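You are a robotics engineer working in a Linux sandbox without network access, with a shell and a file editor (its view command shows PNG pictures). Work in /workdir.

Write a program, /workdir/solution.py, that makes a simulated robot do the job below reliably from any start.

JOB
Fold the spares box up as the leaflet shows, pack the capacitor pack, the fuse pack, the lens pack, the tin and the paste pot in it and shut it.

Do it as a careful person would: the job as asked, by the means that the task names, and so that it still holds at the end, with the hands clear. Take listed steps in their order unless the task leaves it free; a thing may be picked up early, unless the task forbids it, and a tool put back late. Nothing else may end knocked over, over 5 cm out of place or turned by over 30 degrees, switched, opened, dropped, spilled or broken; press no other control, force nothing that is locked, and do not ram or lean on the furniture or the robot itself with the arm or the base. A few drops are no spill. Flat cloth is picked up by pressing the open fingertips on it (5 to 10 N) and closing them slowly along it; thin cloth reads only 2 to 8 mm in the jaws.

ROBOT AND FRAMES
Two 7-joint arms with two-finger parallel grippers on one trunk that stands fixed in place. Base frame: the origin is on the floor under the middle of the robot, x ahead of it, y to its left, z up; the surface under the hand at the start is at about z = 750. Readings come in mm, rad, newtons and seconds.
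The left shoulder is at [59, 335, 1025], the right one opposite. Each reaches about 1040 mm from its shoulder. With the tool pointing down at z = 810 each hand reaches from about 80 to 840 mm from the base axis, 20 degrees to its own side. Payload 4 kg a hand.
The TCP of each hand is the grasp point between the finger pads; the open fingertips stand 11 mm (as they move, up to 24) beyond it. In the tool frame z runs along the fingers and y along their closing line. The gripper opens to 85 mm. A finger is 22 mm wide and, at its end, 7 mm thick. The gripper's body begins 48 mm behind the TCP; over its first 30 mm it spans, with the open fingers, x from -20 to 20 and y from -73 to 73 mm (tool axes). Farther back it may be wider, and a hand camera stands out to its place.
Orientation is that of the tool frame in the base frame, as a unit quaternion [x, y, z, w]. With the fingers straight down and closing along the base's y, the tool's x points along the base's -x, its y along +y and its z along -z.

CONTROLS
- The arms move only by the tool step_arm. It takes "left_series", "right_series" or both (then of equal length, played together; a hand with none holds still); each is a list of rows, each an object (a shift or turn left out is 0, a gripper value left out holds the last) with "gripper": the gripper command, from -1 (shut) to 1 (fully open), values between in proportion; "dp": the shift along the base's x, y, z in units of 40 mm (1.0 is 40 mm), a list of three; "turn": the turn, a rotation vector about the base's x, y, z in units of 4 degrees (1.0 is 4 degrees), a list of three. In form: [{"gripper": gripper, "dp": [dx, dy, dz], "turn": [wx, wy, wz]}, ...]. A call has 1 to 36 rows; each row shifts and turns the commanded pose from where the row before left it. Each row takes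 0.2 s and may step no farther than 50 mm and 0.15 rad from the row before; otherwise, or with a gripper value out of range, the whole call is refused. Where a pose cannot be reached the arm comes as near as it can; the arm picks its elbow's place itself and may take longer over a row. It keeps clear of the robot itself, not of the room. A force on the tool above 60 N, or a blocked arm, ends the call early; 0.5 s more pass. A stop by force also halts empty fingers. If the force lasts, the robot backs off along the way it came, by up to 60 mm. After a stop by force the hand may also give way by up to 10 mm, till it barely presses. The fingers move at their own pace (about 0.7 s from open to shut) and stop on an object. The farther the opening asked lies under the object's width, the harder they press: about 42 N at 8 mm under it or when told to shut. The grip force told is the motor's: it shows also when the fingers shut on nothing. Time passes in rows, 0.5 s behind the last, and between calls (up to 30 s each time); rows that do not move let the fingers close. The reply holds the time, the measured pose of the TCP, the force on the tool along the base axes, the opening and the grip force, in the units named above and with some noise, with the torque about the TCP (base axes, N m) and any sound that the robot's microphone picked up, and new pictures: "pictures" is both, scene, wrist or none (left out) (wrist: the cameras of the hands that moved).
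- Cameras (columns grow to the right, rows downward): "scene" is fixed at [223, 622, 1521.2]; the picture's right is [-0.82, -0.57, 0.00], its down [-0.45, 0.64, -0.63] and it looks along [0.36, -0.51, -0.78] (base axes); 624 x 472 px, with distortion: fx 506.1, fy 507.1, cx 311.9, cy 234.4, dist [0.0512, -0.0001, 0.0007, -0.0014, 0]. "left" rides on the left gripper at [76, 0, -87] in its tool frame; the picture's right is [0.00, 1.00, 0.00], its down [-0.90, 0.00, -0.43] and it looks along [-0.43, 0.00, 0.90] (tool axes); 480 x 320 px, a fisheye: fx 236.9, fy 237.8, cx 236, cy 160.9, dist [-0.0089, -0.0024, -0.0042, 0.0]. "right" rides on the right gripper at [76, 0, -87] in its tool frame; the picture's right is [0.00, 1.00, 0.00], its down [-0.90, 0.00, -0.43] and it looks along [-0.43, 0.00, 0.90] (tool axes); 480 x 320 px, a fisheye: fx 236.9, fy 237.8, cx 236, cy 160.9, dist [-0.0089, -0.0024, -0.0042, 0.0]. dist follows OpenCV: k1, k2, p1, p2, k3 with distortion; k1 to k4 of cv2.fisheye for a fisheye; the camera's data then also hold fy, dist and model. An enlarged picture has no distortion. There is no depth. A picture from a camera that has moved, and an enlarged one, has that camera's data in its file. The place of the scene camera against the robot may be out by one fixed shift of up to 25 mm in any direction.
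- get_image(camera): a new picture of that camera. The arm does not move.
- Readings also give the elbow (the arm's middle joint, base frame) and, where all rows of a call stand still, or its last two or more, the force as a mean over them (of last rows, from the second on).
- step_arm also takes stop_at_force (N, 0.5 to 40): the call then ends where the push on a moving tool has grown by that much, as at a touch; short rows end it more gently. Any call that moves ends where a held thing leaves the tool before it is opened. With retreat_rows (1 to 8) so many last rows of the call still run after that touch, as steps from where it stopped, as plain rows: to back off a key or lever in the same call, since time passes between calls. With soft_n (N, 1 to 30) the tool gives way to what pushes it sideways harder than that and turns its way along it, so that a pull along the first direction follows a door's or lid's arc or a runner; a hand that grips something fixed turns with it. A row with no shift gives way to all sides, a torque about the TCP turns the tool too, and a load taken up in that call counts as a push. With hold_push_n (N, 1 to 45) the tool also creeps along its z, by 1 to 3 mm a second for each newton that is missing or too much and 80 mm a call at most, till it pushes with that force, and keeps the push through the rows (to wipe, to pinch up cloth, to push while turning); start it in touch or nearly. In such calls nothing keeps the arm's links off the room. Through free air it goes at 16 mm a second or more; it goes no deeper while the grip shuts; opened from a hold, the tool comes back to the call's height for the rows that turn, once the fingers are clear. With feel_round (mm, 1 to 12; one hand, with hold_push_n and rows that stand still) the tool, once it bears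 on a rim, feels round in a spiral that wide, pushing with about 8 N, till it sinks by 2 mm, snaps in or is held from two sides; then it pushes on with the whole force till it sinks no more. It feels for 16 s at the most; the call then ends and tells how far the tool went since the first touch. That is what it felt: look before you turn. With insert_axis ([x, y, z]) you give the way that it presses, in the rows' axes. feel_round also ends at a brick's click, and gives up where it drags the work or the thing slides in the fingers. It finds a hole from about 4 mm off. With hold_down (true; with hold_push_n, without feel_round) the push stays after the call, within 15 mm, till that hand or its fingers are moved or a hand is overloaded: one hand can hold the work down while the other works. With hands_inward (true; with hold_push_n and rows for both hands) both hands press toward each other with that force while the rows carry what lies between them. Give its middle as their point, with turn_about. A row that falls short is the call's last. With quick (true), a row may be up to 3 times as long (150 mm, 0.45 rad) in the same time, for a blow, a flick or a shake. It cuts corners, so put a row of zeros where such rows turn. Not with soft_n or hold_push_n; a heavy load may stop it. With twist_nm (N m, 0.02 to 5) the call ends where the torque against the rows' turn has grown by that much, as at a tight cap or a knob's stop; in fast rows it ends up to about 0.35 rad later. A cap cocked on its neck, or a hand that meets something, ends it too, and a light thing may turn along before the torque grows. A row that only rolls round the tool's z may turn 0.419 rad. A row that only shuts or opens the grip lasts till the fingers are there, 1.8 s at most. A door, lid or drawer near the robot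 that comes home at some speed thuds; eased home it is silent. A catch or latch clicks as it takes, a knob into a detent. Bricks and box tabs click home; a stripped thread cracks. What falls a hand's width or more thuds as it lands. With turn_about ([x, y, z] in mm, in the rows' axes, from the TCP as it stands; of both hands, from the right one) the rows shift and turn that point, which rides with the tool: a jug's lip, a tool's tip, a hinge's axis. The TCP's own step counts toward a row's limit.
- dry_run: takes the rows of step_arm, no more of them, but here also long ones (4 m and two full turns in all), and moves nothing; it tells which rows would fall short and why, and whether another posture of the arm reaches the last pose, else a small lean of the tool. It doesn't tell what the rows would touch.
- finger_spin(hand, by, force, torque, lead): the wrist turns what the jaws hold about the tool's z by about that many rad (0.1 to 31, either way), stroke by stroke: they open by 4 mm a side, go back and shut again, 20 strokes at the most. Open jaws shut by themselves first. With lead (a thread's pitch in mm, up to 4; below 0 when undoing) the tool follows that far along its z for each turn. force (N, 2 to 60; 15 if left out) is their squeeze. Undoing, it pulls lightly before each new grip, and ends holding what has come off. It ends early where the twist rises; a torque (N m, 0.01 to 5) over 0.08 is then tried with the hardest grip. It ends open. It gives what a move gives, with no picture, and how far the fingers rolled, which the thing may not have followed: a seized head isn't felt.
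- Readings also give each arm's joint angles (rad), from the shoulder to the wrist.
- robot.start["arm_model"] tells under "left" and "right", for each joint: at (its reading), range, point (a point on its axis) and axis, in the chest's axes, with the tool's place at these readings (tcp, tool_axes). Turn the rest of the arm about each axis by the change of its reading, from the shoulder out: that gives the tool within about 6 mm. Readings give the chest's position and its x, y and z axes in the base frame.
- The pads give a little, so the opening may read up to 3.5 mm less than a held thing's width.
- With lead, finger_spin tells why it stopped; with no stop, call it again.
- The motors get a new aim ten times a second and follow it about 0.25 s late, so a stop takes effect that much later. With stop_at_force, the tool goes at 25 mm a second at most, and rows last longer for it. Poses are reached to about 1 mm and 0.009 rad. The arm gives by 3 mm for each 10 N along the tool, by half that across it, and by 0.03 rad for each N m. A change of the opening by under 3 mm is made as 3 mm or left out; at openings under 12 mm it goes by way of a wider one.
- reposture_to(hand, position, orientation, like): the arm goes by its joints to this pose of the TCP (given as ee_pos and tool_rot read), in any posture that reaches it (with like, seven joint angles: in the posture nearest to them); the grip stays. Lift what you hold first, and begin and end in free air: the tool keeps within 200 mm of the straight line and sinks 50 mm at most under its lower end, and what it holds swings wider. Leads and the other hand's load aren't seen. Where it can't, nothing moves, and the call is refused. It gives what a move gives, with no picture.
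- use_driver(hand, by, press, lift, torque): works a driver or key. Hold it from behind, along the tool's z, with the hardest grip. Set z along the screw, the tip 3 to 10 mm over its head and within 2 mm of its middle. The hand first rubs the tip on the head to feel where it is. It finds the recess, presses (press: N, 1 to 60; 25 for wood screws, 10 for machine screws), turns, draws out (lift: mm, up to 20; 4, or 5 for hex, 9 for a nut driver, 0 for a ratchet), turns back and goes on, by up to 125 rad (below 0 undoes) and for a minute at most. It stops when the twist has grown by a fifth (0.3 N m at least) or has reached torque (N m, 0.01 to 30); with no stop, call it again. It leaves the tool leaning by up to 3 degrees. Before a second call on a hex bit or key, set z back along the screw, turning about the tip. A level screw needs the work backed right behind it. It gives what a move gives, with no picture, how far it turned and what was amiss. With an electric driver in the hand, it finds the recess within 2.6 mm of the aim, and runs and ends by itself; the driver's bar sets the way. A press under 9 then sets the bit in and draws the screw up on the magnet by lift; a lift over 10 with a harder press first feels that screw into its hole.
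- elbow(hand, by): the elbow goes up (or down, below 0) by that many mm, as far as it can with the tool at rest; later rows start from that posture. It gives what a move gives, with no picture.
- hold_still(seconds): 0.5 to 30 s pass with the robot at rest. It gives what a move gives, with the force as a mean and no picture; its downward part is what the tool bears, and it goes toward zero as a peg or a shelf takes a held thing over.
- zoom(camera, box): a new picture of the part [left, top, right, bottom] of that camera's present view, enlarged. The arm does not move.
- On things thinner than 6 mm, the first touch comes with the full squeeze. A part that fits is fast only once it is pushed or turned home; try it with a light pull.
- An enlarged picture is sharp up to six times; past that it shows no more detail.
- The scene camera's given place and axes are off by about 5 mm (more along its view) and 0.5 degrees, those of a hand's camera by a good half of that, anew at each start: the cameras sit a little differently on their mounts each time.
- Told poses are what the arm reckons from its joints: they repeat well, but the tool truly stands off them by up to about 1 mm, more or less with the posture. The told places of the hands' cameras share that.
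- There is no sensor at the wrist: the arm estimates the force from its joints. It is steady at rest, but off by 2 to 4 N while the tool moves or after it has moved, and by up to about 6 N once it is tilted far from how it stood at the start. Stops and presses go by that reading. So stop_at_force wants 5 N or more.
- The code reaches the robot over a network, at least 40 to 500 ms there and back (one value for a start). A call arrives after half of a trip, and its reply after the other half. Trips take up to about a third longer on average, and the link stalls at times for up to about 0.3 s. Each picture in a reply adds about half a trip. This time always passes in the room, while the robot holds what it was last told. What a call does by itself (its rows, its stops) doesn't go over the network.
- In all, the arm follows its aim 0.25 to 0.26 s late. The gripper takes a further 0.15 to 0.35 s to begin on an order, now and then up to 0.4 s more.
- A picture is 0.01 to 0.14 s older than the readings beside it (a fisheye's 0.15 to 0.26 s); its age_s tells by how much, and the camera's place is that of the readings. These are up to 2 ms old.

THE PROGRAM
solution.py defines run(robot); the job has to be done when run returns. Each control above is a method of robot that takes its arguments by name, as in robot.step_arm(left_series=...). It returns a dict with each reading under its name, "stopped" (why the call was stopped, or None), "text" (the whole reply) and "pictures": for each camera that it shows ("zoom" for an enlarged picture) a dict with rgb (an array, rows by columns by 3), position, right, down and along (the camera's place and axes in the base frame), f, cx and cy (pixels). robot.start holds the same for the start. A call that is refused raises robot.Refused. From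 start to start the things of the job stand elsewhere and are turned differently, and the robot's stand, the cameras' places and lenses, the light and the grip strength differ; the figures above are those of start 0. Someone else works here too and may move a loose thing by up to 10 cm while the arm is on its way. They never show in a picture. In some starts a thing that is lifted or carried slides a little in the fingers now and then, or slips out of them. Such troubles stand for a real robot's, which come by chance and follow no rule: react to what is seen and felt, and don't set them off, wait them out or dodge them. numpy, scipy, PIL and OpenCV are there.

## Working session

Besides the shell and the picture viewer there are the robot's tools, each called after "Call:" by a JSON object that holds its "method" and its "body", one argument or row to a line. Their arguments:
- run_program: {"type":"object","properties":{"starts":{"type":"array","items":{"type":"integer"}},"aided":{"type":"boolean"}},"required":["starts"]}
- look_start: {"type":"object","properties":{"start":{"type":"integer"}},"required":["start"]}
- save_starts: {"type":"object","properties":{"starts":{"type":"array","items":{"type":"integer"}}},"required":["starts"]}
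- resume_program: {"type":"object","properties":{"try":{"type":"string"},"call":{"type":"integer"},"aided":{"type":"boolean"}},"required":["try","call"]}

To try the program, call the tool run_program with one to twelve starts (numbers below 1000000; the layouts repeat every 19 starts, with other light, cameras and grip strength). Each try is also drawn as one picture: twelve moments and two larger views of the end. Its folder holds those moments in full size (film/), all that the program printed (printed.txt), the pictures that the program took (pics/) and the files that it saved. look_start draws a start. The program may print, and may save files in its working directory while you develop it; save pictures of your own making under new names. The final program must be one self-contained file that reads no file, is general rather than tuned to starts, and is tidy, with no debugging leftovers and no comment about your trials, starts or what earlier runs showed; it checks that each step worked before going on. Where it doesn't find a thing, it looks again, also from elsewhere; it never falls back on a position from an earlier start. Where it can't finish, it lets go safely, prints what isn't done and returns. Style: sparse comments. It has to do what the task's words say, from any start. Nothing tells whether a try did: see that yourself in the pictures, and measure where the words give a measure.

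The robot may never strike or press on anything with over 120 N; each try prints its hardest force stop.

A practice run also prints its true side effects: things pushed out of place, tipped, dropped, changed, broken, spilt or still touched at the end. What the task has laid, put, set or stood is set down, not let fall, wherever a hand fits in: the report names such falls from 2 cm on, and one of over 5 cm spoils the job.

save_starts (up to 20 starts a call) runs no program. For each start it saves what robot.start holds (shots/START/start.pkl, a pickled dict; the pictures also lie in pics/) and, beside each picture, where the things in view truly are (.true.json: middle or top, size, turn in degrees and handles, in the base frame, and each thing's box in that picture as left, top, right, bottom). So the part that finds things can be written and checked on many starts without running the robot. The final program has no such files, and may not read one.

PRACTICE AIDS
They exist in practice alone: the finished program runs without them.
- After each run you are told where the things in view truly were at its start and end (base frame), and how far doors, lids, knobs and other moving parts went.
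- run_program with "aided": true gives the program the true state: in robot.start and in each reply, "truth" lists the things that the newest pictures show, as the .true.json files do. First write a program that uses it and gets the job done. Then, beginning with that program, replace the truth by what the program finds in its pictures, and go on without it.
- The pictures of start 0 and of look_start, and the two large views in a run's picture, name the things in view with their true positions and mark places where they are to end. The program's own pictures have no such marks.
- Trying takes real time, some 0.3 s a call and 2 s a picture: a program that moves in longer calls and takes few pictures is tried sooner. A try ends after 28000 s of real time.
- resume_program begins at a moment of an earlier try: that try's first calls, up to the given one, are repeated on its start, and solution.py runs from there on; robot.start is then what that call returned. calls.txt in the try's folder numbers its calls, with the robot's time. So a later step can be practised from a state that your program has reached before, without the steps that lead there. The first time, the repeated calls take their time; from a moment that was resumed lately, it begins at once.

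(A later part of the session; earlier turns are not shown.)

```bash
cd /workdir; ls; wc -l src/* solution.py; cmp solution.py runs/sol_final1.py && echo same; cat mk.sh
```

```text
__pycache__
exp
mk.sh
pics
runs
shots
solution.py
src
start0
tmp
   347 src/core.py
   237 src/core_old.py
   252 src/core_v2.py
   124 src/dev.py
    43 src/dev_old.py
   249 src/fold.py
   118 src/fold_old.py
   476 src/job.py
   110 src/lib0.py
   102 src/lib1.py
    62 src/ops.py
    57 src/plan.py
   320 src/see.py
   286 src/see_v2.py
    69 src/things.py
  1518 solution.py
  4370 total
same
#!/bin/bash
# mk.sh [final] [extra files]
cd /workdir; F="src/core.py src/see.py src/plan.py src/things.py src/fold.py src/job.py"
if [ "$1" = final ]; then cat $F > solution.py; else cat $F src/dev.py "$@" > solution.py; fi
python3 -m py_compile solution.py
```

```bash
cd /workdir; cat src/things.py
```

```text
# ---------------------------------------------------------------- the things to pack

# name: width, length and height; its place in the box; the hue and least strength of its colour, in the plane of tints
THINGS = {
    'capacitor pack': ((34, 52, 26), (-32, 31), (-127, 0.24)),
    'fuse pack': ((26, 42, 20), (-53, -27), (80, 0.22)),
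    'lens pack': ((28, 40, 22), (0, -27), (150, 0.15)),
    'tin': ((34, 34, 20), (34, 31), None),
    'paste pot': ((30, 30, 24), (52, -27), (5, 0.3)),
}
UNDER_THINGS = 3.5
STEP = 1.5
PATCH = STEP * (np.arange(-25, 26)[:, None] + 1j * np.arange(-25, 26))


def is_round(name):
    return THINGS[name][0][0] == THINGS[name][0][1]


def outside(name, offsets):
    """How far points lie outside a thing; they are complex numbers in its own frame, whose x runs along it."""
    width, length, _ = THINGS[name][0]
    if is_round(name):
        return np.abs(offsets) - width / 2
    return np.maximum(np.abs(offsets.real) - length / 2, np.abs(offsets.imag) - width / 2)


def mean_over(image, weights):
    return fftconvolve(image, weights / np.abs(weights).sum(), 'same').real


def frame_scores(name, tint):
    """By bearing, how well each place shows the coloured frame that the label leaves of the thing's top."""
    (width, length, _), _, (hue, strength) = THINGS[name]
    colour = ramp(np.abs(wrap(np.angle(tint, deg=True) - hue)), 38, 22) * ramp(np.abs(tint), strength, strength + 0.25)
    scores = {}
    for yaw in range(0, 180, 12 if is_round(name) else 6):
        own = PATCH * np.exp(-1j * np.radians(yaw))
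        beyond = outside(name, own)
        label = np.maximum(np.abs(own.real) - 0.4 * length, np.abs(own.imag) - 0.27 * width)
        parts = ((1, ramp(beyond, 0.5, -1) * ramp(label, 0.5, 2.5)), (-0.8, ramp(label, 0, -1)),
                 (-0.4, ramp(beyond, 1, 2.5) * ramp(beyond, 7, 5)))
        scores[yaw] = fftconvolve(colour, sum(weight * part / part.sum() for weight, part in parts), 'same')
    return scores


def ring_scores(name, tint, light):
    """How well the edges round each place form a ring of the thing's size about something colourless."""
    level = np.log(light + 10)
    slope = np.gradient(level, axis=0) + 1j * np.gradient(level, axis=1)
    ring = np.exp(-(outside(name, PATCH) / 1.5) ** 2 - 2j * np.angle(PATCH))
    colourless = ramp(mean_over(np.abs(tint), np.abs(outside(name, PATCH) + 5) < 2), 0.3, 0.16)
    return {0: colourless * (1.5 * mean_over(slope ** 2 / (np.abs(slope) ** 2 + 0.025 ** 2), ring) - 0.45)}


def spot(view, name):
    """How well the thing is seen, from 0 to 1, and its frame."""
    span = np.arange(-300, 300, STEP)
    top = TABLE + UNDER_THINGS + THINGS[name][0][2]
    grid = np.stack(np.meshgrid(view.position[0] + span, view.position[1] + span, top, indexing='ij'), axis=-1)[:, :, 0]
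    pixels = view.project(grid)
    tint = sample(view.red, pixels) + 1j * sample(view.yellow, pixels)
    scores = frame_scores(name, tint) if THINGS[name][2] else ring_scores(name, tint, sample(view.light, pixels))
    seen = mean_over(sample(view.clear, pixels), outside(name, PATCH) < 2) > 0.85
    yaw = max(scores, key=lambda yaw: (scores[yaw] * seen).max())
    best = np.unravel_index((scores[yaw] * seen).argmax(), seen.shape)
    return scores[yaw][best] * seen[best], Frame(*grid[best][:2], yaw)
```

```bash
cd /workdir; cat src/job.py
```

```text
# ---------------------------------------------------------------- the job

FLAT = {'front wall': 0, 'wall top': 0, 'inner wall': 0}
PRIED = {'front wall': 32, 'wall top': 0, 'inner wall': 0}
CURLED = {'front wall': 52, 'wall top': 57, 'inner wall': 32}
LOCKED = {'front wall': 90, 'wall top': 80, 'inner wall': 100}
SHUT = {'back wall': 88, 'lid': 92, 'flap': 86}
HOLD_FROM_BACK = on_edge((-20, 27, THICK), 95, 95, 28)
HOLD_IN_MIDDLE = on_edge((15, -20, THICK), 95, 95, 28)
HOLD_FROM_FRONT = on_edge((0, 35, THICK), 0, -90, 15)
HOLD_WALL_TOP = pose((0, -64.5, 48.5), 0, (0, -12))
VIEW, WATCH = pose((20, -120, 120)), pose((0, 260, 190))
ATTEMPTS = 4


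class Folding(Bench):
    def angle(self, name):
        return self.angles.get(name, 0)

    def raised_sides(self):
        return [side for side in (-1, 1) if self.angle(('side', side)) > 70]

    def plan_side(self):
        """The side, hand and poses with the widest margins of reach, of room and between the hands."""
        options = []
        for side, hand, camera, y in itertools.product({-1, 1} - set(self.raised_sides()), HANDS, (0, 180), (-20, 20)):
            flap = Flap((side * BASE_X, y), 90 - 90 * side, WALL, camera)
            way = [self.frame.place(s) for s in (flap.at(WALL + 6, 0), flap.pushing(151, 15), flap.at(10, 100))]
            own = min(2 * self.room.free[cells_of(way[0])] + 30, *(self.comfort(hand, s) for s in way))
            for away in range(-180, 180, 20):
                hold = on_edge((-30 * side, -1.25 * y, THICK), away, away, 25)
                held = self.frame.place(hold)
                margins = [own, self.comfort(OTHER[hand], held), *(2 * clearance({hand: s, OTHER[hand]: held}) for s in way)]
                options.append((min(margins) + 0.1 * np.mean(margins), side, hand, flap, hold))
        return max(options, key=lambda option: option[0])[1:]

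    def raise_side(self, count):
        if len(self.raised_sides()) >= count:
            return
        side, hand, flap, hold = self.plan_side()
        self.hold(OTHER[hand], hold, flap.at(WALL + 6, 0))
        ears = ('front ear', side), ('back ear', side)
        self.doubts = [[{('side', side): a, ears[0]: 0, ears[1]: 0} for a in range(0, 95, 10)], *[sweep(ear, -63, 14) for ear in ears]]
        self.break_crease(hand, flap)
        # Card springs back by two fifths, so the side is folded well over and kept there for a while.
        over, aim = 151, 154
        self.go(hand, *[flap.pushing(a, 6) for a in np.linspace(12, 130, 13)], flap.pushing(140, 9), flap.pushing(aim, 15), speed=9)
        for _ in range(2):
            u, z = flap.finger(self.tip(hand))
            short = over - 2.6 - bearing((u, z - THICK / 2))
            if abs(short) > 1:
                aim += np.clip(1.4 * short, -8, 8)
                self.go(hand, flap.pushing(aim, 15))
        self.arms.wait(6)
        self.ease_off(hand, flap, over)
        self.angles.update({('side', side): 94, ears[0]: -40, ears[1]: -40})
        self.locate(hand)
        if side not in self.raised_sides():
            raise Trouble('the side did not stay up')

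    def slide_to_site(self, slack=15):
        """Takes the box by a side and slides it to where both hands can work on it."""
        site = best_site(self.room)
        for _ in range(3):
            if distance_between(self.frame, site) < slack:
                return
            self.release()
            way = [self.frame, *slide_way(self.room, self.frame, site)]
            options = []
            for side, hand, camera in itertools.product(self.raised_sides(), HANDS, (-90, 90)):
                grip = pose((side * BASE_X, 0, 20), camera)
                poses = [unwind(hand, frame.place(grip)) for frame in way]
                margins = np.minimum.accumulate([self.comfort(hand, b) if abs(b[3] - a[3]) < 90 else -1
                                                 for a, b in zip(poses[:1] + poses, poses)])
                options.append((int(np.sum(margins > 0)), margins[-1], hand, grip))
            count, _, hand, grip = max(options, key=lambda option: option[:2])
            if count < 2:
                raise Trouble('the box cannot be slid')
            self.park(OTHER[hand])
            self.approach({hand: moved(grip, opening=30)})
            self.go(hand, moved(grip, opening=30), speed=15)
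            if not 0.8 < self.arms.grip(hand, 0) < 8:
                raise Trouble('the side is not in the jaws')
            self.arms.go(hand, *[frame.place(moved(grip, 1.5 * UP)) for frame in [self.frame, *way[1:count]]], speed=15, spin=4)
            self.frame = way[count - 1]
            self.go(hand, grip)
            self.arms.grip(hand, 30)
            self.go(hand, moved(grip, 100 * UP, 30), moved(grip, 100 * UP), speed=25)
            self.locate(hand)

    def fold_ear(self, side, end):
        name = ('front ear' if end < 0 else 'back ear', side)
        hand = RIGHT if end < 0 else LEFT
        if self.angle(name) > 65:
            return
        start = self.angle(name) - 12
        ready = ear_pose(side, end, start, 7, 6)
        if end < 0:
            self.hold(LEFT, HOLD_FROM_BACK, ready)
        else:
            self.hold(RIGHT, HOLD_WALL_TOP, ready, 25)
        self.doubts = [sweep(name, -56, 112)]
        self.go(hand, ready, speed=25)
        # The finger rises where the ear's tip passes the slot, so that friction keeps the tip from dropping in.
        self.go(hand, *[ear_pose(side, end, a, np.interp(a, (55, 118, 145), (7, 17, 9))) for a in np.linspace(start, 155, 18)], speed=12)
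        back = [ear_pose(side, end, a, np.interp(a, (85, 130), (14, 9))) for a in np.linspace(155, 65, 6)]
        self.go(hand, *back, at_height(back[-1], 75), pose((side * 120 - 45, end * 96, 100)), speed=25)
        self.angles.update({name: 83, ('side', side): 86 if end < 0 else 90})
        self.locate(hand)
        if self.angle(name) < 65:
            raise Trouble('the ear did not stay in')

    def lift_front(self):
        if self.angle('front wall') > 14:
            return
        self.hold(LEFT, HOLD_IN_MIDDLE, pose((-113, -154, 0)), 40)
        self.doubts = [sweep('front wall', 0, 56)]
        swung = self.pry(RIGHT, (-96.2, -154), 80, 17)
        self.go(RIGHT, moved(swung(80), (-25, 0, 0)), pose((-115, -130, 100)), pose((-20, -195, 110)), speed=35)
        self.angles.update(PRIED)
        self.locate(RIGHT)
        if self.angle('front wall') < 14:
            raise Trouble('the front wall did not come up')

    def curl_front(self):
        """Squares the sides, stands the front wall against them and breaks its two upper creases over the ears."""
        if self.angle('wall top') > 30:
            return
        self.lift_front()
        self.hold(LEFT, HOLD_FROM_BACK, pose((-122, -45, 32)))
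        self.doubts = [[FLAT, PRIED, CURLED]]
        for side in (-1, 1):
            self.travel({RIGHT: pose((side * 122, -45, 32))})
            self.go(RIGHT, pose((side * 110.5, -45, 32)), speed=4)
            self.go(RIGHT, pose((side * 120, -45, 32)))
            self.angles['side', side] = 91

        def behind(a, below=10):
            return across(-BASE_Y - 6 - 93.5 * cos(a) - THICK / 2 * sin(a), THICK / 2 + 93.5 * sin(a) - below)

        start = np.clip(self.angle('front wall') - 14, 6, 25)
        self.travel({RIGHT: moved(behind(start), (0, -12, 0))})
        self.go(RIGHT, *map(behind, np.linspace(start, 56, 6)), behind(64, 12), behind(72, 15), behind(80, 18), across(-80, 76), speed=10)
        curl = (-68, 76), (-58, 73), (-49, 62), (-46, 47), (-48, 36), (-50, 29), (-54, 24), (-54, 19), (-55, 14)
        self.go(RIGHT, *[across(*point) for point in curl], speed=6)
        self.arms.wait(2)
        self.go(RIGHT, across(-44, 30), across(-40, 70), across(-50, 100), speed=15)
        self.go(RIGHT, VIEW)
        self.angles.update({**CURLED, ('front ear', -1): 88, ('front ear', 1): 88})
        self.locate(RIGHT)
        if self.angle('wall top') < 30:
            raise Trouble('the front wall did not curl over')

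    def roll_front(self):
        """One finger stands the front wall up while the other rolls the inner wall down; a pinch takes the tabs to their slots."""
        self.hold(LEFT, HOLD_FROM_BACK, VIEW)
        self.doubts = [[LOCKED, CURLED]]
        # Leaning toward its own shoulder, the hand keeps the elbow from swinging out.
        fingers = partial(jaws, askew=bearing(self.frame.local(SHOULDER[RIGHT]) + [0, BASE_Y, 0]) + 90)
        self.go(RIGHT, fingers((-135, 75), (-72, 105)), fingers((-135, 62), (-78, 112)), fingers((-114, 30), (-58, 85)))
        self.go(RIGHT, fingers((-69, 32), (-28, 72)), speed=10)
        self.go(RIGHT, fingers((-69, 24), (-34, 56)), speed=5, spin=5)
        self.go(RIGHT, fingers((-69, 19), (-35, 44)), fingers((-69, 18), (-38, 33)), fingers((-70, 24), (-43, 24)), speed=3, spin=5)
        self.go(RIGHT, across(-57, 21, 36), speed=6)
        # The higher the pinch, the sooner the tabs jam on the floor.
        for z in (6, 4.5, 3.5):
            self.go(RIGHT, across(-57, z, 36), speed=6)
            self.go(RIGHT, across(-60, z, 26), across(-64, z, 16), speed=1.5)
            self.go(RIGHT, *[across(-68, z)] * 6)
            pinched = self.arms.opening(RIGHT)
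            if pinched < 11:
                break
            self.arms.grip(RIGHT, 36)
        self.arms.grip(RIGHT, pinched + 20)
        self.go(RIGHT, across(-68, 100, pinched + 20), VIEW)
        self.angles.update(LOCKED if pinched < 14 else CURLED)
        self.locate(RIGHT)
        if self.angle('front wall') < 80:
            raise Trouble('the tabs are not in their slots')

    def lock_front(self):
        """Rolls the front wall over and presses on its inner rim till both tabs have clicked home."""
        if not self.arms.clicks:
            self.roll_front()
        self.hold(RIGHT, HOLD_WALL_TOP, pose((-140, 110, 0)), 25)
        self.doubts = [[LOCKED, CURLED]]
        for x in (-56, 56, 0):
            if self.arms.clicks < 2:
                self.release()
                self.press(RIGHT, moved(HOLD_WALL_TOP, (x, 2, 0)), 38)
        if not self.arms.clicks:
            raise Trouble('the tabs did not click home')
        self.doubts = []

    def lift_back(self):
        if self.angle('back wall') > 20:
            return
        self.hold(RIGHT, HOLD_FROM_FRONT, pose((-108, 258, 0)))
        self.doubts = [sweep('back wall', 0, 56)]
        swung = self.pry(LEFT, (-91.5, 258), 93, 13)
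        self.go(LEFT, *map(swung, np.linspace(85, 42, 6)), speed=25)
        self.go(LEFT, moved(swung(42), (-25, 0, 0)), moved(swung(42), (-25, 0, 60)))
        self.angles.update({'back wall': 38, 'lid': 6, ('back ear', -1): 87, ('back ear', 1): 87})
        self.locate(LEFT)
        if self.angle('back wall') < 20:
            raise Trouble('the back wall did not come up')

    @staticmethod
    def inside_lid(angle):
        return on_edge((0, BASE_Y + 80 * cos(angle) - THICK / 2 * sin(angle), 80 * sin(angle) + THICK / 2 * (1 + cos(angle))), -20, -90, 27)

    def pin_lid(self):
        """Presses the lid flat on the table, which tips the box back."""
        self.release()
        rest = self.angle('back wall') + self.angle('lid')
        self.approach({RIGHT: self.inside_lid(rest + 15), LEFT: pose((-170, 215, 150))}, 100)
        self.go(RIGHT, self.inside_lid(rest + 15))
        self.go(RIGHT, *map(self.inside_lid, np.linspace(rest + 10, 7, 7)), speed=10)
        self.press(RIGHT, self.inside_lid(0), 35)
        self.angles.update({'base': rest - 8, 'back wall': rest - 8, 'lid': 0})
        self.doubts = [[{'base': a, 'back wall': a} for a in range(0, 50, 5)]]
        self.locate(LEFT)

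    def note_lid_free(self):
        if self.angles.pop('base', None) is not None:
            self.angles.update({'back wall': 26, 'lid': 7})
            self.doubts = [sweep('back wall', 0, 56), *[doubt for doubt in self.doubts if 'base' not in doubt[0]]]

    def unpin_lid(self):
        self.travel({LEFT: WATCH})
        self.go(RIGHT, *map(self.inside_lid, np.linspace(0, 60, 9)), speed=8)
        self.holder = None
        self.go(RIGHT, pose((20, 20, 150)))
        self.note_lid_free()

    def fold_tuck(self, name):
        """Folds a wing or, last of all, the flap of the lid."""
        _, crease, out, _ = PANELS[name]
        flap = Flap(crease, out, TUCK - 0.5, out % 180)
        over, seconds, rest = (105, 0, 50) if name == 'flap' else (160, 5, 92)
        if self.angle(name) > 0.6 * rest:
            return
        if 'base' not in self.angles:
            self.pin_lid()
        self.approach({LEFT: flap.at(TUCK + 6, 0)})
        self.doubts = [sweep(name, 0, 7) + sweep(name, 49 if name == 'flap' else 14, 119)]
        self.break_crease(LEFT, flap)
        self.go(LEFT, *[flap.pushing(a, 4) for a in np.linspace(12, over, over // 9)], speed=9)
        if seconds:
            self.arms.wait(seconds)
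        self.ease_off(LEFT, flap, over)
        self.angles[name] = rest
        if name == 'flap':
            self.unpin_lid()
        self.locate(*([LEFT] if self.holder else HANDS))
        if self.angle(name) < 0.6 * rest:
            raise Trouble('it did not stay folded')

    def is_shut(self):
        return self.angle('back wall') + self.angle('lid') > 174

    def shut_lid(self):
        """The left hand swings the lid over and holds it half shut; the right steadies the box, then steers the flap in."""
        if self.is_shut():
            return
        end = carry(placements(WORLD, self.angles)['lid'], np.array([0, LID_END, 0]))
        start = np.clip(bearing((end[1] - BASE_Y, end[2] - TABLE)) - 11, 7, 80)
        guard = from_front(-67.8, 51, 30)
        self.approach({RIGHT: guard, LEFT: moved(under_lid(start), (0, 50, 40))}, 110)
        self.doubts = [[{'back wall': min(a, 88) - 7 * (a < 95), 'lid': max(a - 88, 7)} for a in range(12, 181, 7)]]
        self.go(RIGHT, moved(guard, (0, -5, 9)))
        self.holder = RIGHT
        self.go(RIGHT, moved(guard, (0, 3, -5.5)), speed=4)
        self.go(LEFT, moved(under_lid(start), (0, 30, 20)), under_lid(start))
        self.go(LEFT, *map(under_lid, np.linspace(start + 5, 89, 10)), speed=20)
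        self.go(LEFT, on_lid(85, 110), on_lid(77, 95), on_lid(68, 80), on_lid(60, 65), on_lid(52, 55), speed=12)
        self.go(LEFT, on_lid(45, 48, -1), on_lid(37, 40, -1.5), on_lid(30, 32, -2), on_lid(28, 17, -3), speed=6)
        self.shift(LEFT, -6 * UP, speed=4)
        self.holder = LEFT
        self.go(RIGHT, moved(guard, (0, -6, 8)), from_front(-100, 70, 30), from_front(-100, 115), moved(on_flap(28, 48), 8 * UP))
        fold = (28, 48), (26, 48), (26, 50, 2), (26, 60, 3), (26, 75, 3), (25, 90, 3), (25, 104, 3)
        lower = (20, 104, 3), (17, 104, 3), (14, 104, 3), (10, 100, 3)
        self.go(RIGHT, *[on_flap(*stage) for stage in fold + lower], speed=4)
        self.shift(RIGHT, (0, -12, 1), speed=6)
        self.go(RIGHT, from_front(-70, 85), from_front(-42, 82), speed=20)
        self.go(RIGHT, from_front(-43, 60), from_front(-44, 47), speed=4, stop_at_force=20)
        self.arms.wait(3)
        self.go(LEFT, on_lid(28, 17, 8), pose((0, 150, 140), 90))
        self.holder = None
        self.go(RIGHT, from_front(-44, 65), pose((0, -60, 140), 90))
        self.angles.update(SHUT)
        self.locate(*HANDS)
        if not self.is_shut():
            raise Trouble('the lid did not stay shut')


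# ---------------------------------------------------------------- packing

LOOKOUTS = [pose((500, y, TABLE + 170), camera) for y, camera in ((-330, 90), (-150, 90), (30, 90), (-20, -60), (-180, -70), (-330, -90))]
LOW_CARRY, HIGH_CARRY = 40, 60  # heights of a carried thing's underside: over the other things, and over the box's wall


class Job(Folding):
    def __init__(self, robot):
        super().__init__(robot)
        self.places, self.set_in = {}, set()

    def notice(self, views):
        for name in THINGS:
            score, place = max((spot(view, name) for view in views), key=lambda found: found[0])
            if score > 0.45:
                self.places[name] = place

    def seek(self, name):
        for index in range(0, len(LOOKOUTS), 2):
            if name not in self.places:
                views = []
                for lookout in LOOKOUTS[index:index + 2]:
                    self.arms.travel({RIGHT: lookout}, 150)
                    views += self.look(RIGHT)
                self.notice(views)
        if name not in self.places:
            raise Trouble(f'the {name} is not to be seen')

    def is_packed(self, name):
        if name not in self.set_in or name not in self.places:
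            return False
        return np.abs(self.frame.local(self.places[name].origin)[:2] - THINGS[name][1]).max() < 16

    def plan_grip(self, name):
        """The grip with most room for the fingers and the arm: its pose, its lean toward the camera and the size that it spans."""
        place, (width, length, _) = self.places[name], THINGS[name][0]
        options = []
        for turn, lean in itertools.product(range(0, 360, 15 if is_round(name) else 90), (0, -12, 12, -24, 24)):
            camera, span = place.yaw + turn, length if turn % 180 else width
            grip = pose(place.world(14 * UP), camera, lean * heading(camera), span + 22)
            spots = [(x, side * (span / 2 + y), 0) for x in (-FINGER, 0, FINGER) for y in (10, 22) for side in (-1, 1)]
            fingers = Frame(*grip[:2], camera).world(spots)
            walls = np.abs((np.abs(self.frame.local(fingers)[:, :2]) - (BASE_X, 68)).max(axis=1)) - 6
            room = np.min([walls, *[outside(other, at.local(fingers) @ [1, 1j, 0]) for other, at in self.places.items() if other != name]])
            margins = min(room, 10) + min(room, 0) + min(ease(RIGHT, grip), 20) + 0.2 * min(self.comfort(RIGHT, grip), 20)
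            bother = 12 * (span > width) + 0.4 * abs(lean) + 0.02 * abs(wrap(camera - self.arms.goal[RIGHT][3]))
            options.append((margins - bother, grip, lean, span))
        return max(options, key=lambda option: option[0])[1:]

    def hover_over(self, name):
        """Brings the right hand over the thing, following it if it has been moved."""
        for _ in range(4):
            self.seek(name)
            grip = self.plan_grip(name)[0]
            self.arms.travel({RIGHT: moved(at_height(grip, TABLE + HOVER), -20 * heading(grip[3]))}, 100)
            before = self.places.pop(name)
            self.notice(self.look(RIGHT))
            self.arms.true_up(RIGHT)
            if name in self.places and np.linalg.norm(self.places[name].origin - before.origin) < 20:
                return
        raise Trouble(f'the {name} is not where it was seen')

    def holds(self, span):
        return self.arms.goal[RIGHT][6] == 0 and self.arms.opening(RIGHT) > span - 10

    def set_down(self, way, target, span):
        self.arms.go(RIGHT, *way, moved(target, 28 * UP), speed=22)
        if self.holds(span):
            self.arms.go(RIGHT, moved(target, -6 * UP), speed=4, stop_at_force=8)
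        if not self.holds(span):
            raise Trouble('it slipped out')
        if self.arms.measured(RIGHT)[2] > target[2] + 15:
            raise Trouble('something lies in the way')
        self.arms.grip(RIGHT, span + 10)
        self.arms.go(RIGHT, at_height(self.arms.goal[RIGHT], TABLE + 95), speed=25)

    def carry_in(self, name, lean, span):
        x, y = THINGS[name][1]
        taken = self.arms.goal[RIGHT]
        hang = taken[2] - TABLE - UNDER_THINGS

        def held(y, underside):
            return self.frame.place(pose((np.clip(x, span / 2 - 67, 67 - span / 2), y, underside + hang), 90, (0, lean)))

        low = LOW_CARRY if self.frame.local(taken[:3])[1] < -120 else HIGH_CARRY
        self.arms.go(RIGHT, at_height(taken, TABLE + low + hang), held(-125, low), speed=25)
        self.locate(*HANDS)
        if not self.holds(span):
            raise Trouble('it slipped out')
        self.set_down([held(-125, low), held(-115, HIGH_CARRY), *[held(y, HIGH_CARRY)] * 2], held(y, THICK), span)

    def pack(self, name):
        if self.is_packed(name):
            return
        self.travel({LEFT: WATCH}, 150)
        self.hover_over(name)
        if self.is_packed(name):
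            return
        grip, lean, span = self.plan_grip(name)
        del self.places[name]
        self.set_in.discard(name)
        self.arms.travel({RIGHT: moved(grip, 26 * UP)}, HOVER)
        if self.arms.go(RIGHT, grip, speed=5, stop_at_force=10):
            raise Trouble(f'a finger came down on something beside the {name}')
        self.arms.grip(RIGHT, 0)
        if not self.holds(span):
            raise Trouble(f'the {name} is not in the jaws')
        taken = self.arms.goal[RIGHT]
        try:
            self.carry_in(name, lean, span)
        except Trouble:
            if self.holds(span):
                self.arms.travel({RIGHT: at_height(taken, TABLE + HOVER)}, HOVER)
                self.set_down([], taken, span)
            raise
        self.set_in.add(name)
        self.shift(RIGHT, (0, -25, 0))
        self.notice(self.look(RIGHT))
        if not self.is_packed(name):
            raise Trouble(f'the {name} is not in its place')

    def check_packing(self):
        self.travel({LEFT: WATCH, RIGHT: pose((0, -35, 120), 90, opening=85)}, 120)
        self.locate(*HANDS)
        self.places.clear()
        self.notice(self.look(RIGHT))
        for name in THINGS:
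            self.pack(name)

    def steps(self):
        """Each step does nothing if it is done already, and raises Trouble if it did not work."""
        yield 'finding the box', self.find_box
        yield 'raising the sides', partial(self.raise_side, 1)
        yield 'raising the sides', self.slide_to_site
        yield 'raising the sides', partial(self.raise_side, 2)
        for side in (1, -1):
            yield 'folding the front ears in', partial(self.fold_ear, side, -1)
        yield 'raising the front wall', self.lift_front
        yield 'rolling the front wall over', self.curl_front
        yield 'putting the tabs in their slots', self.lock_front
        for side in (-1, 1):
            yield 'folding the back ears in', partial(self.fold_ear, side, 1)
        yield 'raising the back wall', self.lift_back
        for name in (('wing', -1), ('wing', 1), 'flap'):
            yield 'folding the wings and the flap', partial(self.fold_tuck, name)
        for name in THINGS:
            yield f'packing the {name}', partial(self.pack, name)
        yield 'checking the packing', self.check_packing
        yield 'shutting the lid', self.shut_lid

    def recover(self):
        self.let_go()
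        self.note_lid_free()
        self.find_box()
        if self.raised_sides() and self.angle('lid') < 45:
            self.slide_to_site(45)

    def persist(self, step):
        for attempt in range(ATTEMPTS):
            try:
                if attempt:
                    self.recover()
                return step()
            except Trouble:
                if attempt == ATTEMPTS - 1:
                    raise


def run(robot):
    job = Job(robot)
    steps = list(job.steps())
    for index, (_, step) in enumerate(steps):
        try:
            job.persist(step)
        except Trouble as trouble:
            print(f'Stopped: {trouble}. Not done:', ', '.join(dict.fromkeys(name for name, _ in steps[index:])))
            break
    job.let_go()
```

```bash
cd /workdir; cat src/core.py
```

```text
"""Folds the spares box in the leaflet's order, packs the five spares in it and shuts it.

One hand holds the card down while the other works a crease; the hand cameras check each fold against a model of the blank.
Lengths are in mm, angles in degrees.
"""
import itertools
import re
from contextlib import suppress
from functools import partial

import cv2
import numpy as np
from scipy.signal import fftconvolve
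from scipy.spatial.transform import Rotation

LEFT, RIGHT = 'left', 'right'
HANDS = (LEFT, RIGHT)
OTHER = {LEFT: RIGHT, RIGHT: LEFT}
MIRROR = {LEFT: 1, RIGHT: -1}
TABLE = 750.0
UP = np.array([0.0, 0.0, 1.0])
DOWN = Rotation.from_quat([1, 0, 0, 0])
SHOULDER = {LEFT: np.array([59.0, 335.0, 1025.0]), RIGHT: np.array([59.0, -335.0, 1025.0])}
UPPER_ARM, FOREARM, WRIST_TO_TCP = 420.8, 314.4, 309.5
FINGER = 11.0  # half the width of a finger
GIVE = 0.6  # mm that a fingertip yields sideways for each newton


class Trouble(Exception):
    pass


def sin(a):
    return np.sin(np.radians(a))


def cos(a):
    return np.cos(np.radians(a))


def heading(a):
    return np.array([cos(a), sin(a), 0.0])


def bearing(v):
    return np.degrees(np.arctan2(v[1], v[0]))


def wrap(a):
    return (a + 180) % 360 - 180


def turn_z(a):
    return Rotation.from_euler('z', a, degrees=True)


class Frame:
    """A frame lying on the table."""

    def __init__(self, x, y, yaw):
        self.origin = np.array([x, y, TABLE], float)
        self.yaw = float(yaw)
        self.axes = turn_z(yaw).as_matrix()

    def world(self, q):
        return self.origin + np.asarray(q, float) @ self.axes.T

    def local(self, p):
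        return (np.asarray(p, float) - self.origin) @ self.axes

    def place(self, s):
        return np.array([*self.world(s[:3]), s[3] + self.yaw, *(self.axes[:2, :2] @ s[4:6]), s[6]])


WORLD = Frame(0, 0, 0)

# A hand pose is [fingertip x, y, z, bearing of its camera, lean of the hand along x, y, opening].


def tip_length(opening):
    return np.sqrt(57.5 ** 2 - (opening / 2 - 5.5) ** 2) - 33


def rotation_of(s):
    return Rotation.from_rotvec(np.radians([-s[5], s[4], 0])) * turn_z(s[3]) * DOWN


def tcp_of(s):
    return s[:3] - rotation_of(s).apply([0, 0, tip_length(s[6])])


def pose(point, camera=0, lean=(0, 0), opening=0.0):
    return np.array([*point, camera, lean[0], lean[1], opening], float)


def pose_of(point, rot, opening, near=0):
    up = -rot.apply(UP)
    lean = heading(bearing(up)) * np.degrees(np.arctan2(np.hypot(up[0], up[1]), up[2]))
    upright = Rotation.from_rotvec(np.radians([lean[1], -lean[0], 0])) * rot
    return pose(point, near + wrap(bearing(upright.apply([1, 0, 0])) - near), lean, opening)


def on_edge(point, camera, toward, lean, upper=False):
    """Shut fingers leaning toward a bearing, with the lower or the upper edge of their end at the point."""
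    half = FINGER * abs(cos(camera - toward)) + 4 * abs(sin(camera - toward))
    offset = half * (cos(lean) * heading(toward) - sin(lean) * UP)
    return pose(point + (offset if upper else -offset), camera, lean * heading(toward))


def moved(s, shift=(0, 0, 0), opening=None):
    s = s.copy()
    s[:3] += shift
    if opening is not None:
        s[6] = opening
    return s


def at_height(s, z):
    return moved(s, (z - s[2]) * UP)


def wrist_of(s):
    return tcp_of(s) - rotation_of(s).apply([0, 0, WRIST_TO_TCP])


def radial_of(hand, s):
    return bearing(wrist_of(s) - SHOULDER[hand])


def unwind(hand, s):
    """The same pose, its camera bearing counted on the turn that the wrist can make."""
    radial = radial_of(hand, s)
    return pose(s[:3], radial + wrap(s[3] - radial), s[4:6], s[6])


def rows_between(a, b, speed, spin):
    turn = abs(b[3] - a[3]) + np.linalg.norm(b[4:6] - a[4:6])
    return max(1, int(np.ceil(max(np.linalg.norm(tcp_of(b) - tcp_of(a)) / speed, turn / spin) - 1e-6)))


def posture(hand, s):
    """Joint angles in degrees and the elbow's place, with the elbow straight up."""
    d = wrist_of(s) - SHOULDER[hand]
    span = np.clip(np.linalg.norm(d), 120, UPPER_ARM + FOREARM - 0.1)
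    bend = np.degrees(np.arccos((span ** 2 - UPPER_ARM ** 2 - FOREARM ** 2) / (2 * UPPER_ARM * FOREARM)))
    tilt = np.degrees(np.arctan2(np.hypot(d[0], d[1]), d[2]) - np.arctan2(FOREARM * sin(bend), UPPER_ARM + FOREARM * cos(bend)))
    forearm = Rotation.from_euler('ZY', [bearing(d), tilt + bend], degrees=True)
    wrist = (forearm.inv() * rotation_of(s) * turn_z(180)).as_euler('ZYZ', degrees=True)
    elbow = SHOULDER[hand] + UPPER_ARM * (heading(bearing(d)) * sin(tilt) + UP * cos(tilt))
    return np.array([-bearing(d), tilt, 0, bend, *wrist]) * MIRROR[hand] ** np.arange(1, 8), elbow


# Balls round a finger: how far out from the tool's axis, how much farther for each mm of opening, how far behind the tip, radius.
FINGER_BALLS = np.array([(4, 0.5, 6, 14), (4, 0.5, 22, 14), (12, 0.5, 40, 20), (22, 0.5, 58, 22), (32, 0.35, 76, 23), (38, 0.1, 95, 23)])
BODY_BALLS = np.array([(80, 0, 129, 35), (50, 0, 140, 28)] + [(0, 0, back, 46) for back in range(130, 340, 40)], float)


def balls(hand, s):
    """Centres and radii of balls that cover the hand and its arm."""
    fingers = [(0, side * (out + gain * s[6]), back, radius) for out, gain, back, radius in FINGER_BALLS for side in (-1, 1)]
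    body = BODY_BALLS + [0, 0, tip_length(s[6]) - tip_length(0), 0]
    own = np.vstack([fingers, body])
    elbow, wrist = posture(hand, s)[1], wrist_of(s)
    arm = [wrist + t * (elbow - wrist) for t in np.linspace(0.17, 1, 6)] + [elbow + t * (SHOULDER[hand] - elbow) for t in (0.2, 0.4, 0.6)]
    return np.vstack([s[:3] + rotation_of(s).apply(own[:, :3] * [1, 1, -1]), arm]), np.concatenate([own[:, 3], [52] * len(arm)])


def clearance(poses):
    (a, ra), (b, rb) = (balls(h, poses[h]) for h in HANDS)
    return (np.linalg.norm(a[:, None] - b, axis=2) - ra[:, None] - rb).min()


def narrowest(ways):
    """The least clearance while both hands go through their lists of poses."""
    stages = np.array([ways[h] for h in HANDS]).transpose(1, 0, 2)
    return min(clearance(dict(zip(HANDS, a + t * (b - a)))) for a, b in zip(stages, stages[1:])
               for t in np.linspace(0, 1, 2 + int(np.abs(b - a).max() / 30)))


def ease(hand, s):
    """About how many mm a pose lies inside what the arm can do."""
    span = np.linalg.norm(wrist_of(s) - SHOULDER[hand])
    return min(700 - span, span - 260, 3 * (170 - abs(posture(hand, s)[0][6])), np.hypot(s[0], s[1]) - 270)


PARKED = {LEFT: pose((400, 490, TABLE + 250)), RIGHT: pose((440, -350, TABLE + 250))}


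class Arms:
    def __init__(self, robot):
        self.robot = robot
        self.settled = True
        self.reading = robot.start
        self.clicks = 0
        self.goal = {}
        for hand in HANDS:
            s = self.measured(hand, 0)
            roll = np.degrees(self.reading[hand + '_joint angles'][6])
            self.goal[hand] = self.measured(hand, radial_of(hand, s) - MIRROR[hand] * roll)

    def take(self, reply):
        if 'left_ee_pos' in reply:
            self.reading = reply
            self.clicks += ''.join(re.findall(r'heard:.*', reply['text'])).count('click')
        return reply

    def measured(self, hand, near=None):
        near = self.goal[hand][3] if near is None else near
        rot = Rotation.from_quat(self.reading[hand + '_tool_rot'])
        opening = float(np.clip(self.opening(hand), 0, 85))
        return pose_of(self.reading[hand + '_ee_pos'] + rot.apply(UP * tip_length(opening)), rot, opening, near)

    def opening(self, hand):
        return self.reading[hand + '_grip_width']

    def force(self, hand):
        return np.array(self.reading[hand + '_contact_force'], float)

    def resync(self, hand):
        s = self.measured(hand)
        tcp = tcp_of(s)
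        s[6] = self.goal[hand][6]
        self.goal[hand] = moved(s, tcp - tcp_of(s))

    def true_up(self, hand):
        """For a hand at rest in free air: a stop may have left it somewhere else than it was sent."""
        if np.linalg.norm(tcp_of(self.goal[hand]) - self.reading[hand + '_ee_pos']) > 2:
            self.resync(hand)

    def raise_elbow(self, hand):
        if np.linalg.norm(posture(hand, self.goal[hand])[1] - self.reading[hand + '_elbow']) > 55:
            with suppress(self.robot.Refused):
                self.take(self.robot.elbow(hand=hand, by=300))
                self.settled = False

    def reposture(self, hand, s):
        s = unwind(hand, s)
        with suppress(self.robot.Refused):
            self.take(self.robot.reposture_to(hand=hand, position=list(tcp_of(s)), orientation=list(rotation_of(s).as_quat()),
                                              like=list(np.radians(posture(hand, s)[0]))))
            self.goal[hand] = s
            self.true_up(hand)

    def unflip(self, hand):
        """A wrist that has passed through its straight pose may be bent the other way round, and is then soon at its limits."""
        roll, bend = np.degrees(self.reading[hand + '_joint angles'][4:6])
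        if abs(roll) > 100 and bend < -25:
            s = at_height(self.goal[hand], max(self.goal[hand][2], TABLE + 230))
            self.go(hand, s)
            self.reposture(hand, pose(s[:3], s[3], 30 * heading(bearing(SHOULDER[hand] - s[:3])), s[6]))

    def limber(self):
        """With the hands high up: takes shoulders and wrists away from their limits, and shuts the fingers."""
        ways = {}
        for hand in HANDS:
            swing, lift = np.degrees(self.reading[hand + '_joint angles'][:2])
            if abs(swing) > 85 or lift < -10:
                self.reposture(hand, moved(PARKED[hand], opening=self.goal[hand][6]))
            s = self.goal[hand]
            radial = radial_of(hand, s)
            ways[hand] = [pose(s[:3], np.clip(s[3], radial - 125, radial + 125))]
        self.move(ways)

    def move(self, ways, speed=40, spin=7.5, **options):
        """Takes each hand through its list of poses, at that many mm and degrees a row; tells whether a touch ended it."""
        count = max(len(way) for way in ways.values())
        ways = {h: [unwind(h, s) for s in way + way[-1:] * (count - len(way))] for h, way in ways.items()}
        done = misses = 0
        while True:
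            paths, progress = {h: [self.goal[h]] for h in ways}, [done]
            while progress[-1] < count and len(progress) <= 36:
                left = max(rows_between(paths[h][-1], ways[h][progress[-1]], speed, spin) for h in ways)
                for h, path in paths.items():
                    path.append(path[-1] + (ways[h][progress[-1]] - path[-1]) / left)
                progress.append(progress[-1] + (left == 1))
            series = {h + '_series': self.rows(path) for h, path in paths.items()}
            try:
                reply = self.take(self.robot.step_arm(**series, **options))
            except self.robot.Refused as refusal:
                raise Trouble(str(refusal)) from refusal
            self.settled = False
            short = {h: int(row) for h, row in re.findall(r'(left|right) hand out of reach[^\n]*?row (\d+)', reply['text'])}
            slip = [int(row) - 1 for row in re.findall(r'stopped in row (\d+)[^\n]*?left the tool', reply['text'])]
            last = min([*short.values(), *slip, len(progress) - 1])
            done, misses = progress[last], misses + bool(short or slip)
            self.goal.update({h: path[last] for h, path in paths.items()})
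            resting = {h: [self.goal[h]] for h in HANDS if h not in ways}
            for h in HANDS if reply['stopped'] else short:
                self.resync(h)
            if slip and resting:
                self.move(resting)  # a stop also slackens a hand that presses
            if misses > 3:
                raise Trouble('a pose is out of reach')
            stopped = reply['stopped'] and not slip
            if stopped and 'stop_at_force' not in options:
                raise Trouble(reply['stopped'])
            if stopped or done == count:
                return stopped

    @staticmethod
    def rows(path):
        rows = []
        for a, b in zip(path, path[1:]):
            rows.append({'dp': list(np.round((tcp_of(b) - tcp_of(a)) / 40, 7)),
                         'turn': list(np.round((rotation_of(b) * rotation_of(a).inv()).as_rotvec(degrees=True) / 4, 7)),
                         'gripper': float(np.clip(b[6] / 42.5 - 1, -1, 1))})
        return rows

    def go(self, hand, *way, **options):
        return self.move({hand: list(way)}, **options)

    def grip(self, hand, opening):
        """Moves the fingers alone and returns the opening that they reach."""
        s = self.goal[hand]
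        self.go(hand, moved(s, tcp_of(s) - tcp_of(moved(s, opening=opening)), opening))
        return self.opening(hand)

    def travel(self, targets, height):
        """Up, across and down; a hand that would be in the other's way waits at its parking place."""
        def aloft(hand, s):
            return unwind(hand, at_height(s, max(s[2], TABLE + height)))

        for hand in targets:
            self.unflip(hand)
        best = (-np.inf, None)
        for detour in ((), (LEFT,), (RIGHT,), HANDS):
            ways = {}
            for h, target in targets.items():
                start, end = aloft(h, self.goal[h]), aloft(h, target)
                middle = [PARKED[h]] * 2 if h in detour else [start, end]
                ways[h] = [start, *middle, end]
            gap = min(10, narrowest({h: ways.get(h, [self.goal[h]] * 4) for h in HANDS}))
            if gap > best[0] + 2:
                best = (gap, ways)
        self.move({h: [*way, targets[h]] for h, way in best[1].items()})
        for hand in targets:
            self.raise_elbow(hand)

    def wait(self, seconds):
        self.settled = True
        return self.take(self.robot.hold_still(seconds=seconds))

    def look(self, hand):
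        if not self.settled:
            self.wait(0.5)
        picture = self.take(self.robot.get_image(camera=hand))['pictures'][hand]
        return picture, {h: self.measured(h) for h in HANDS}
```

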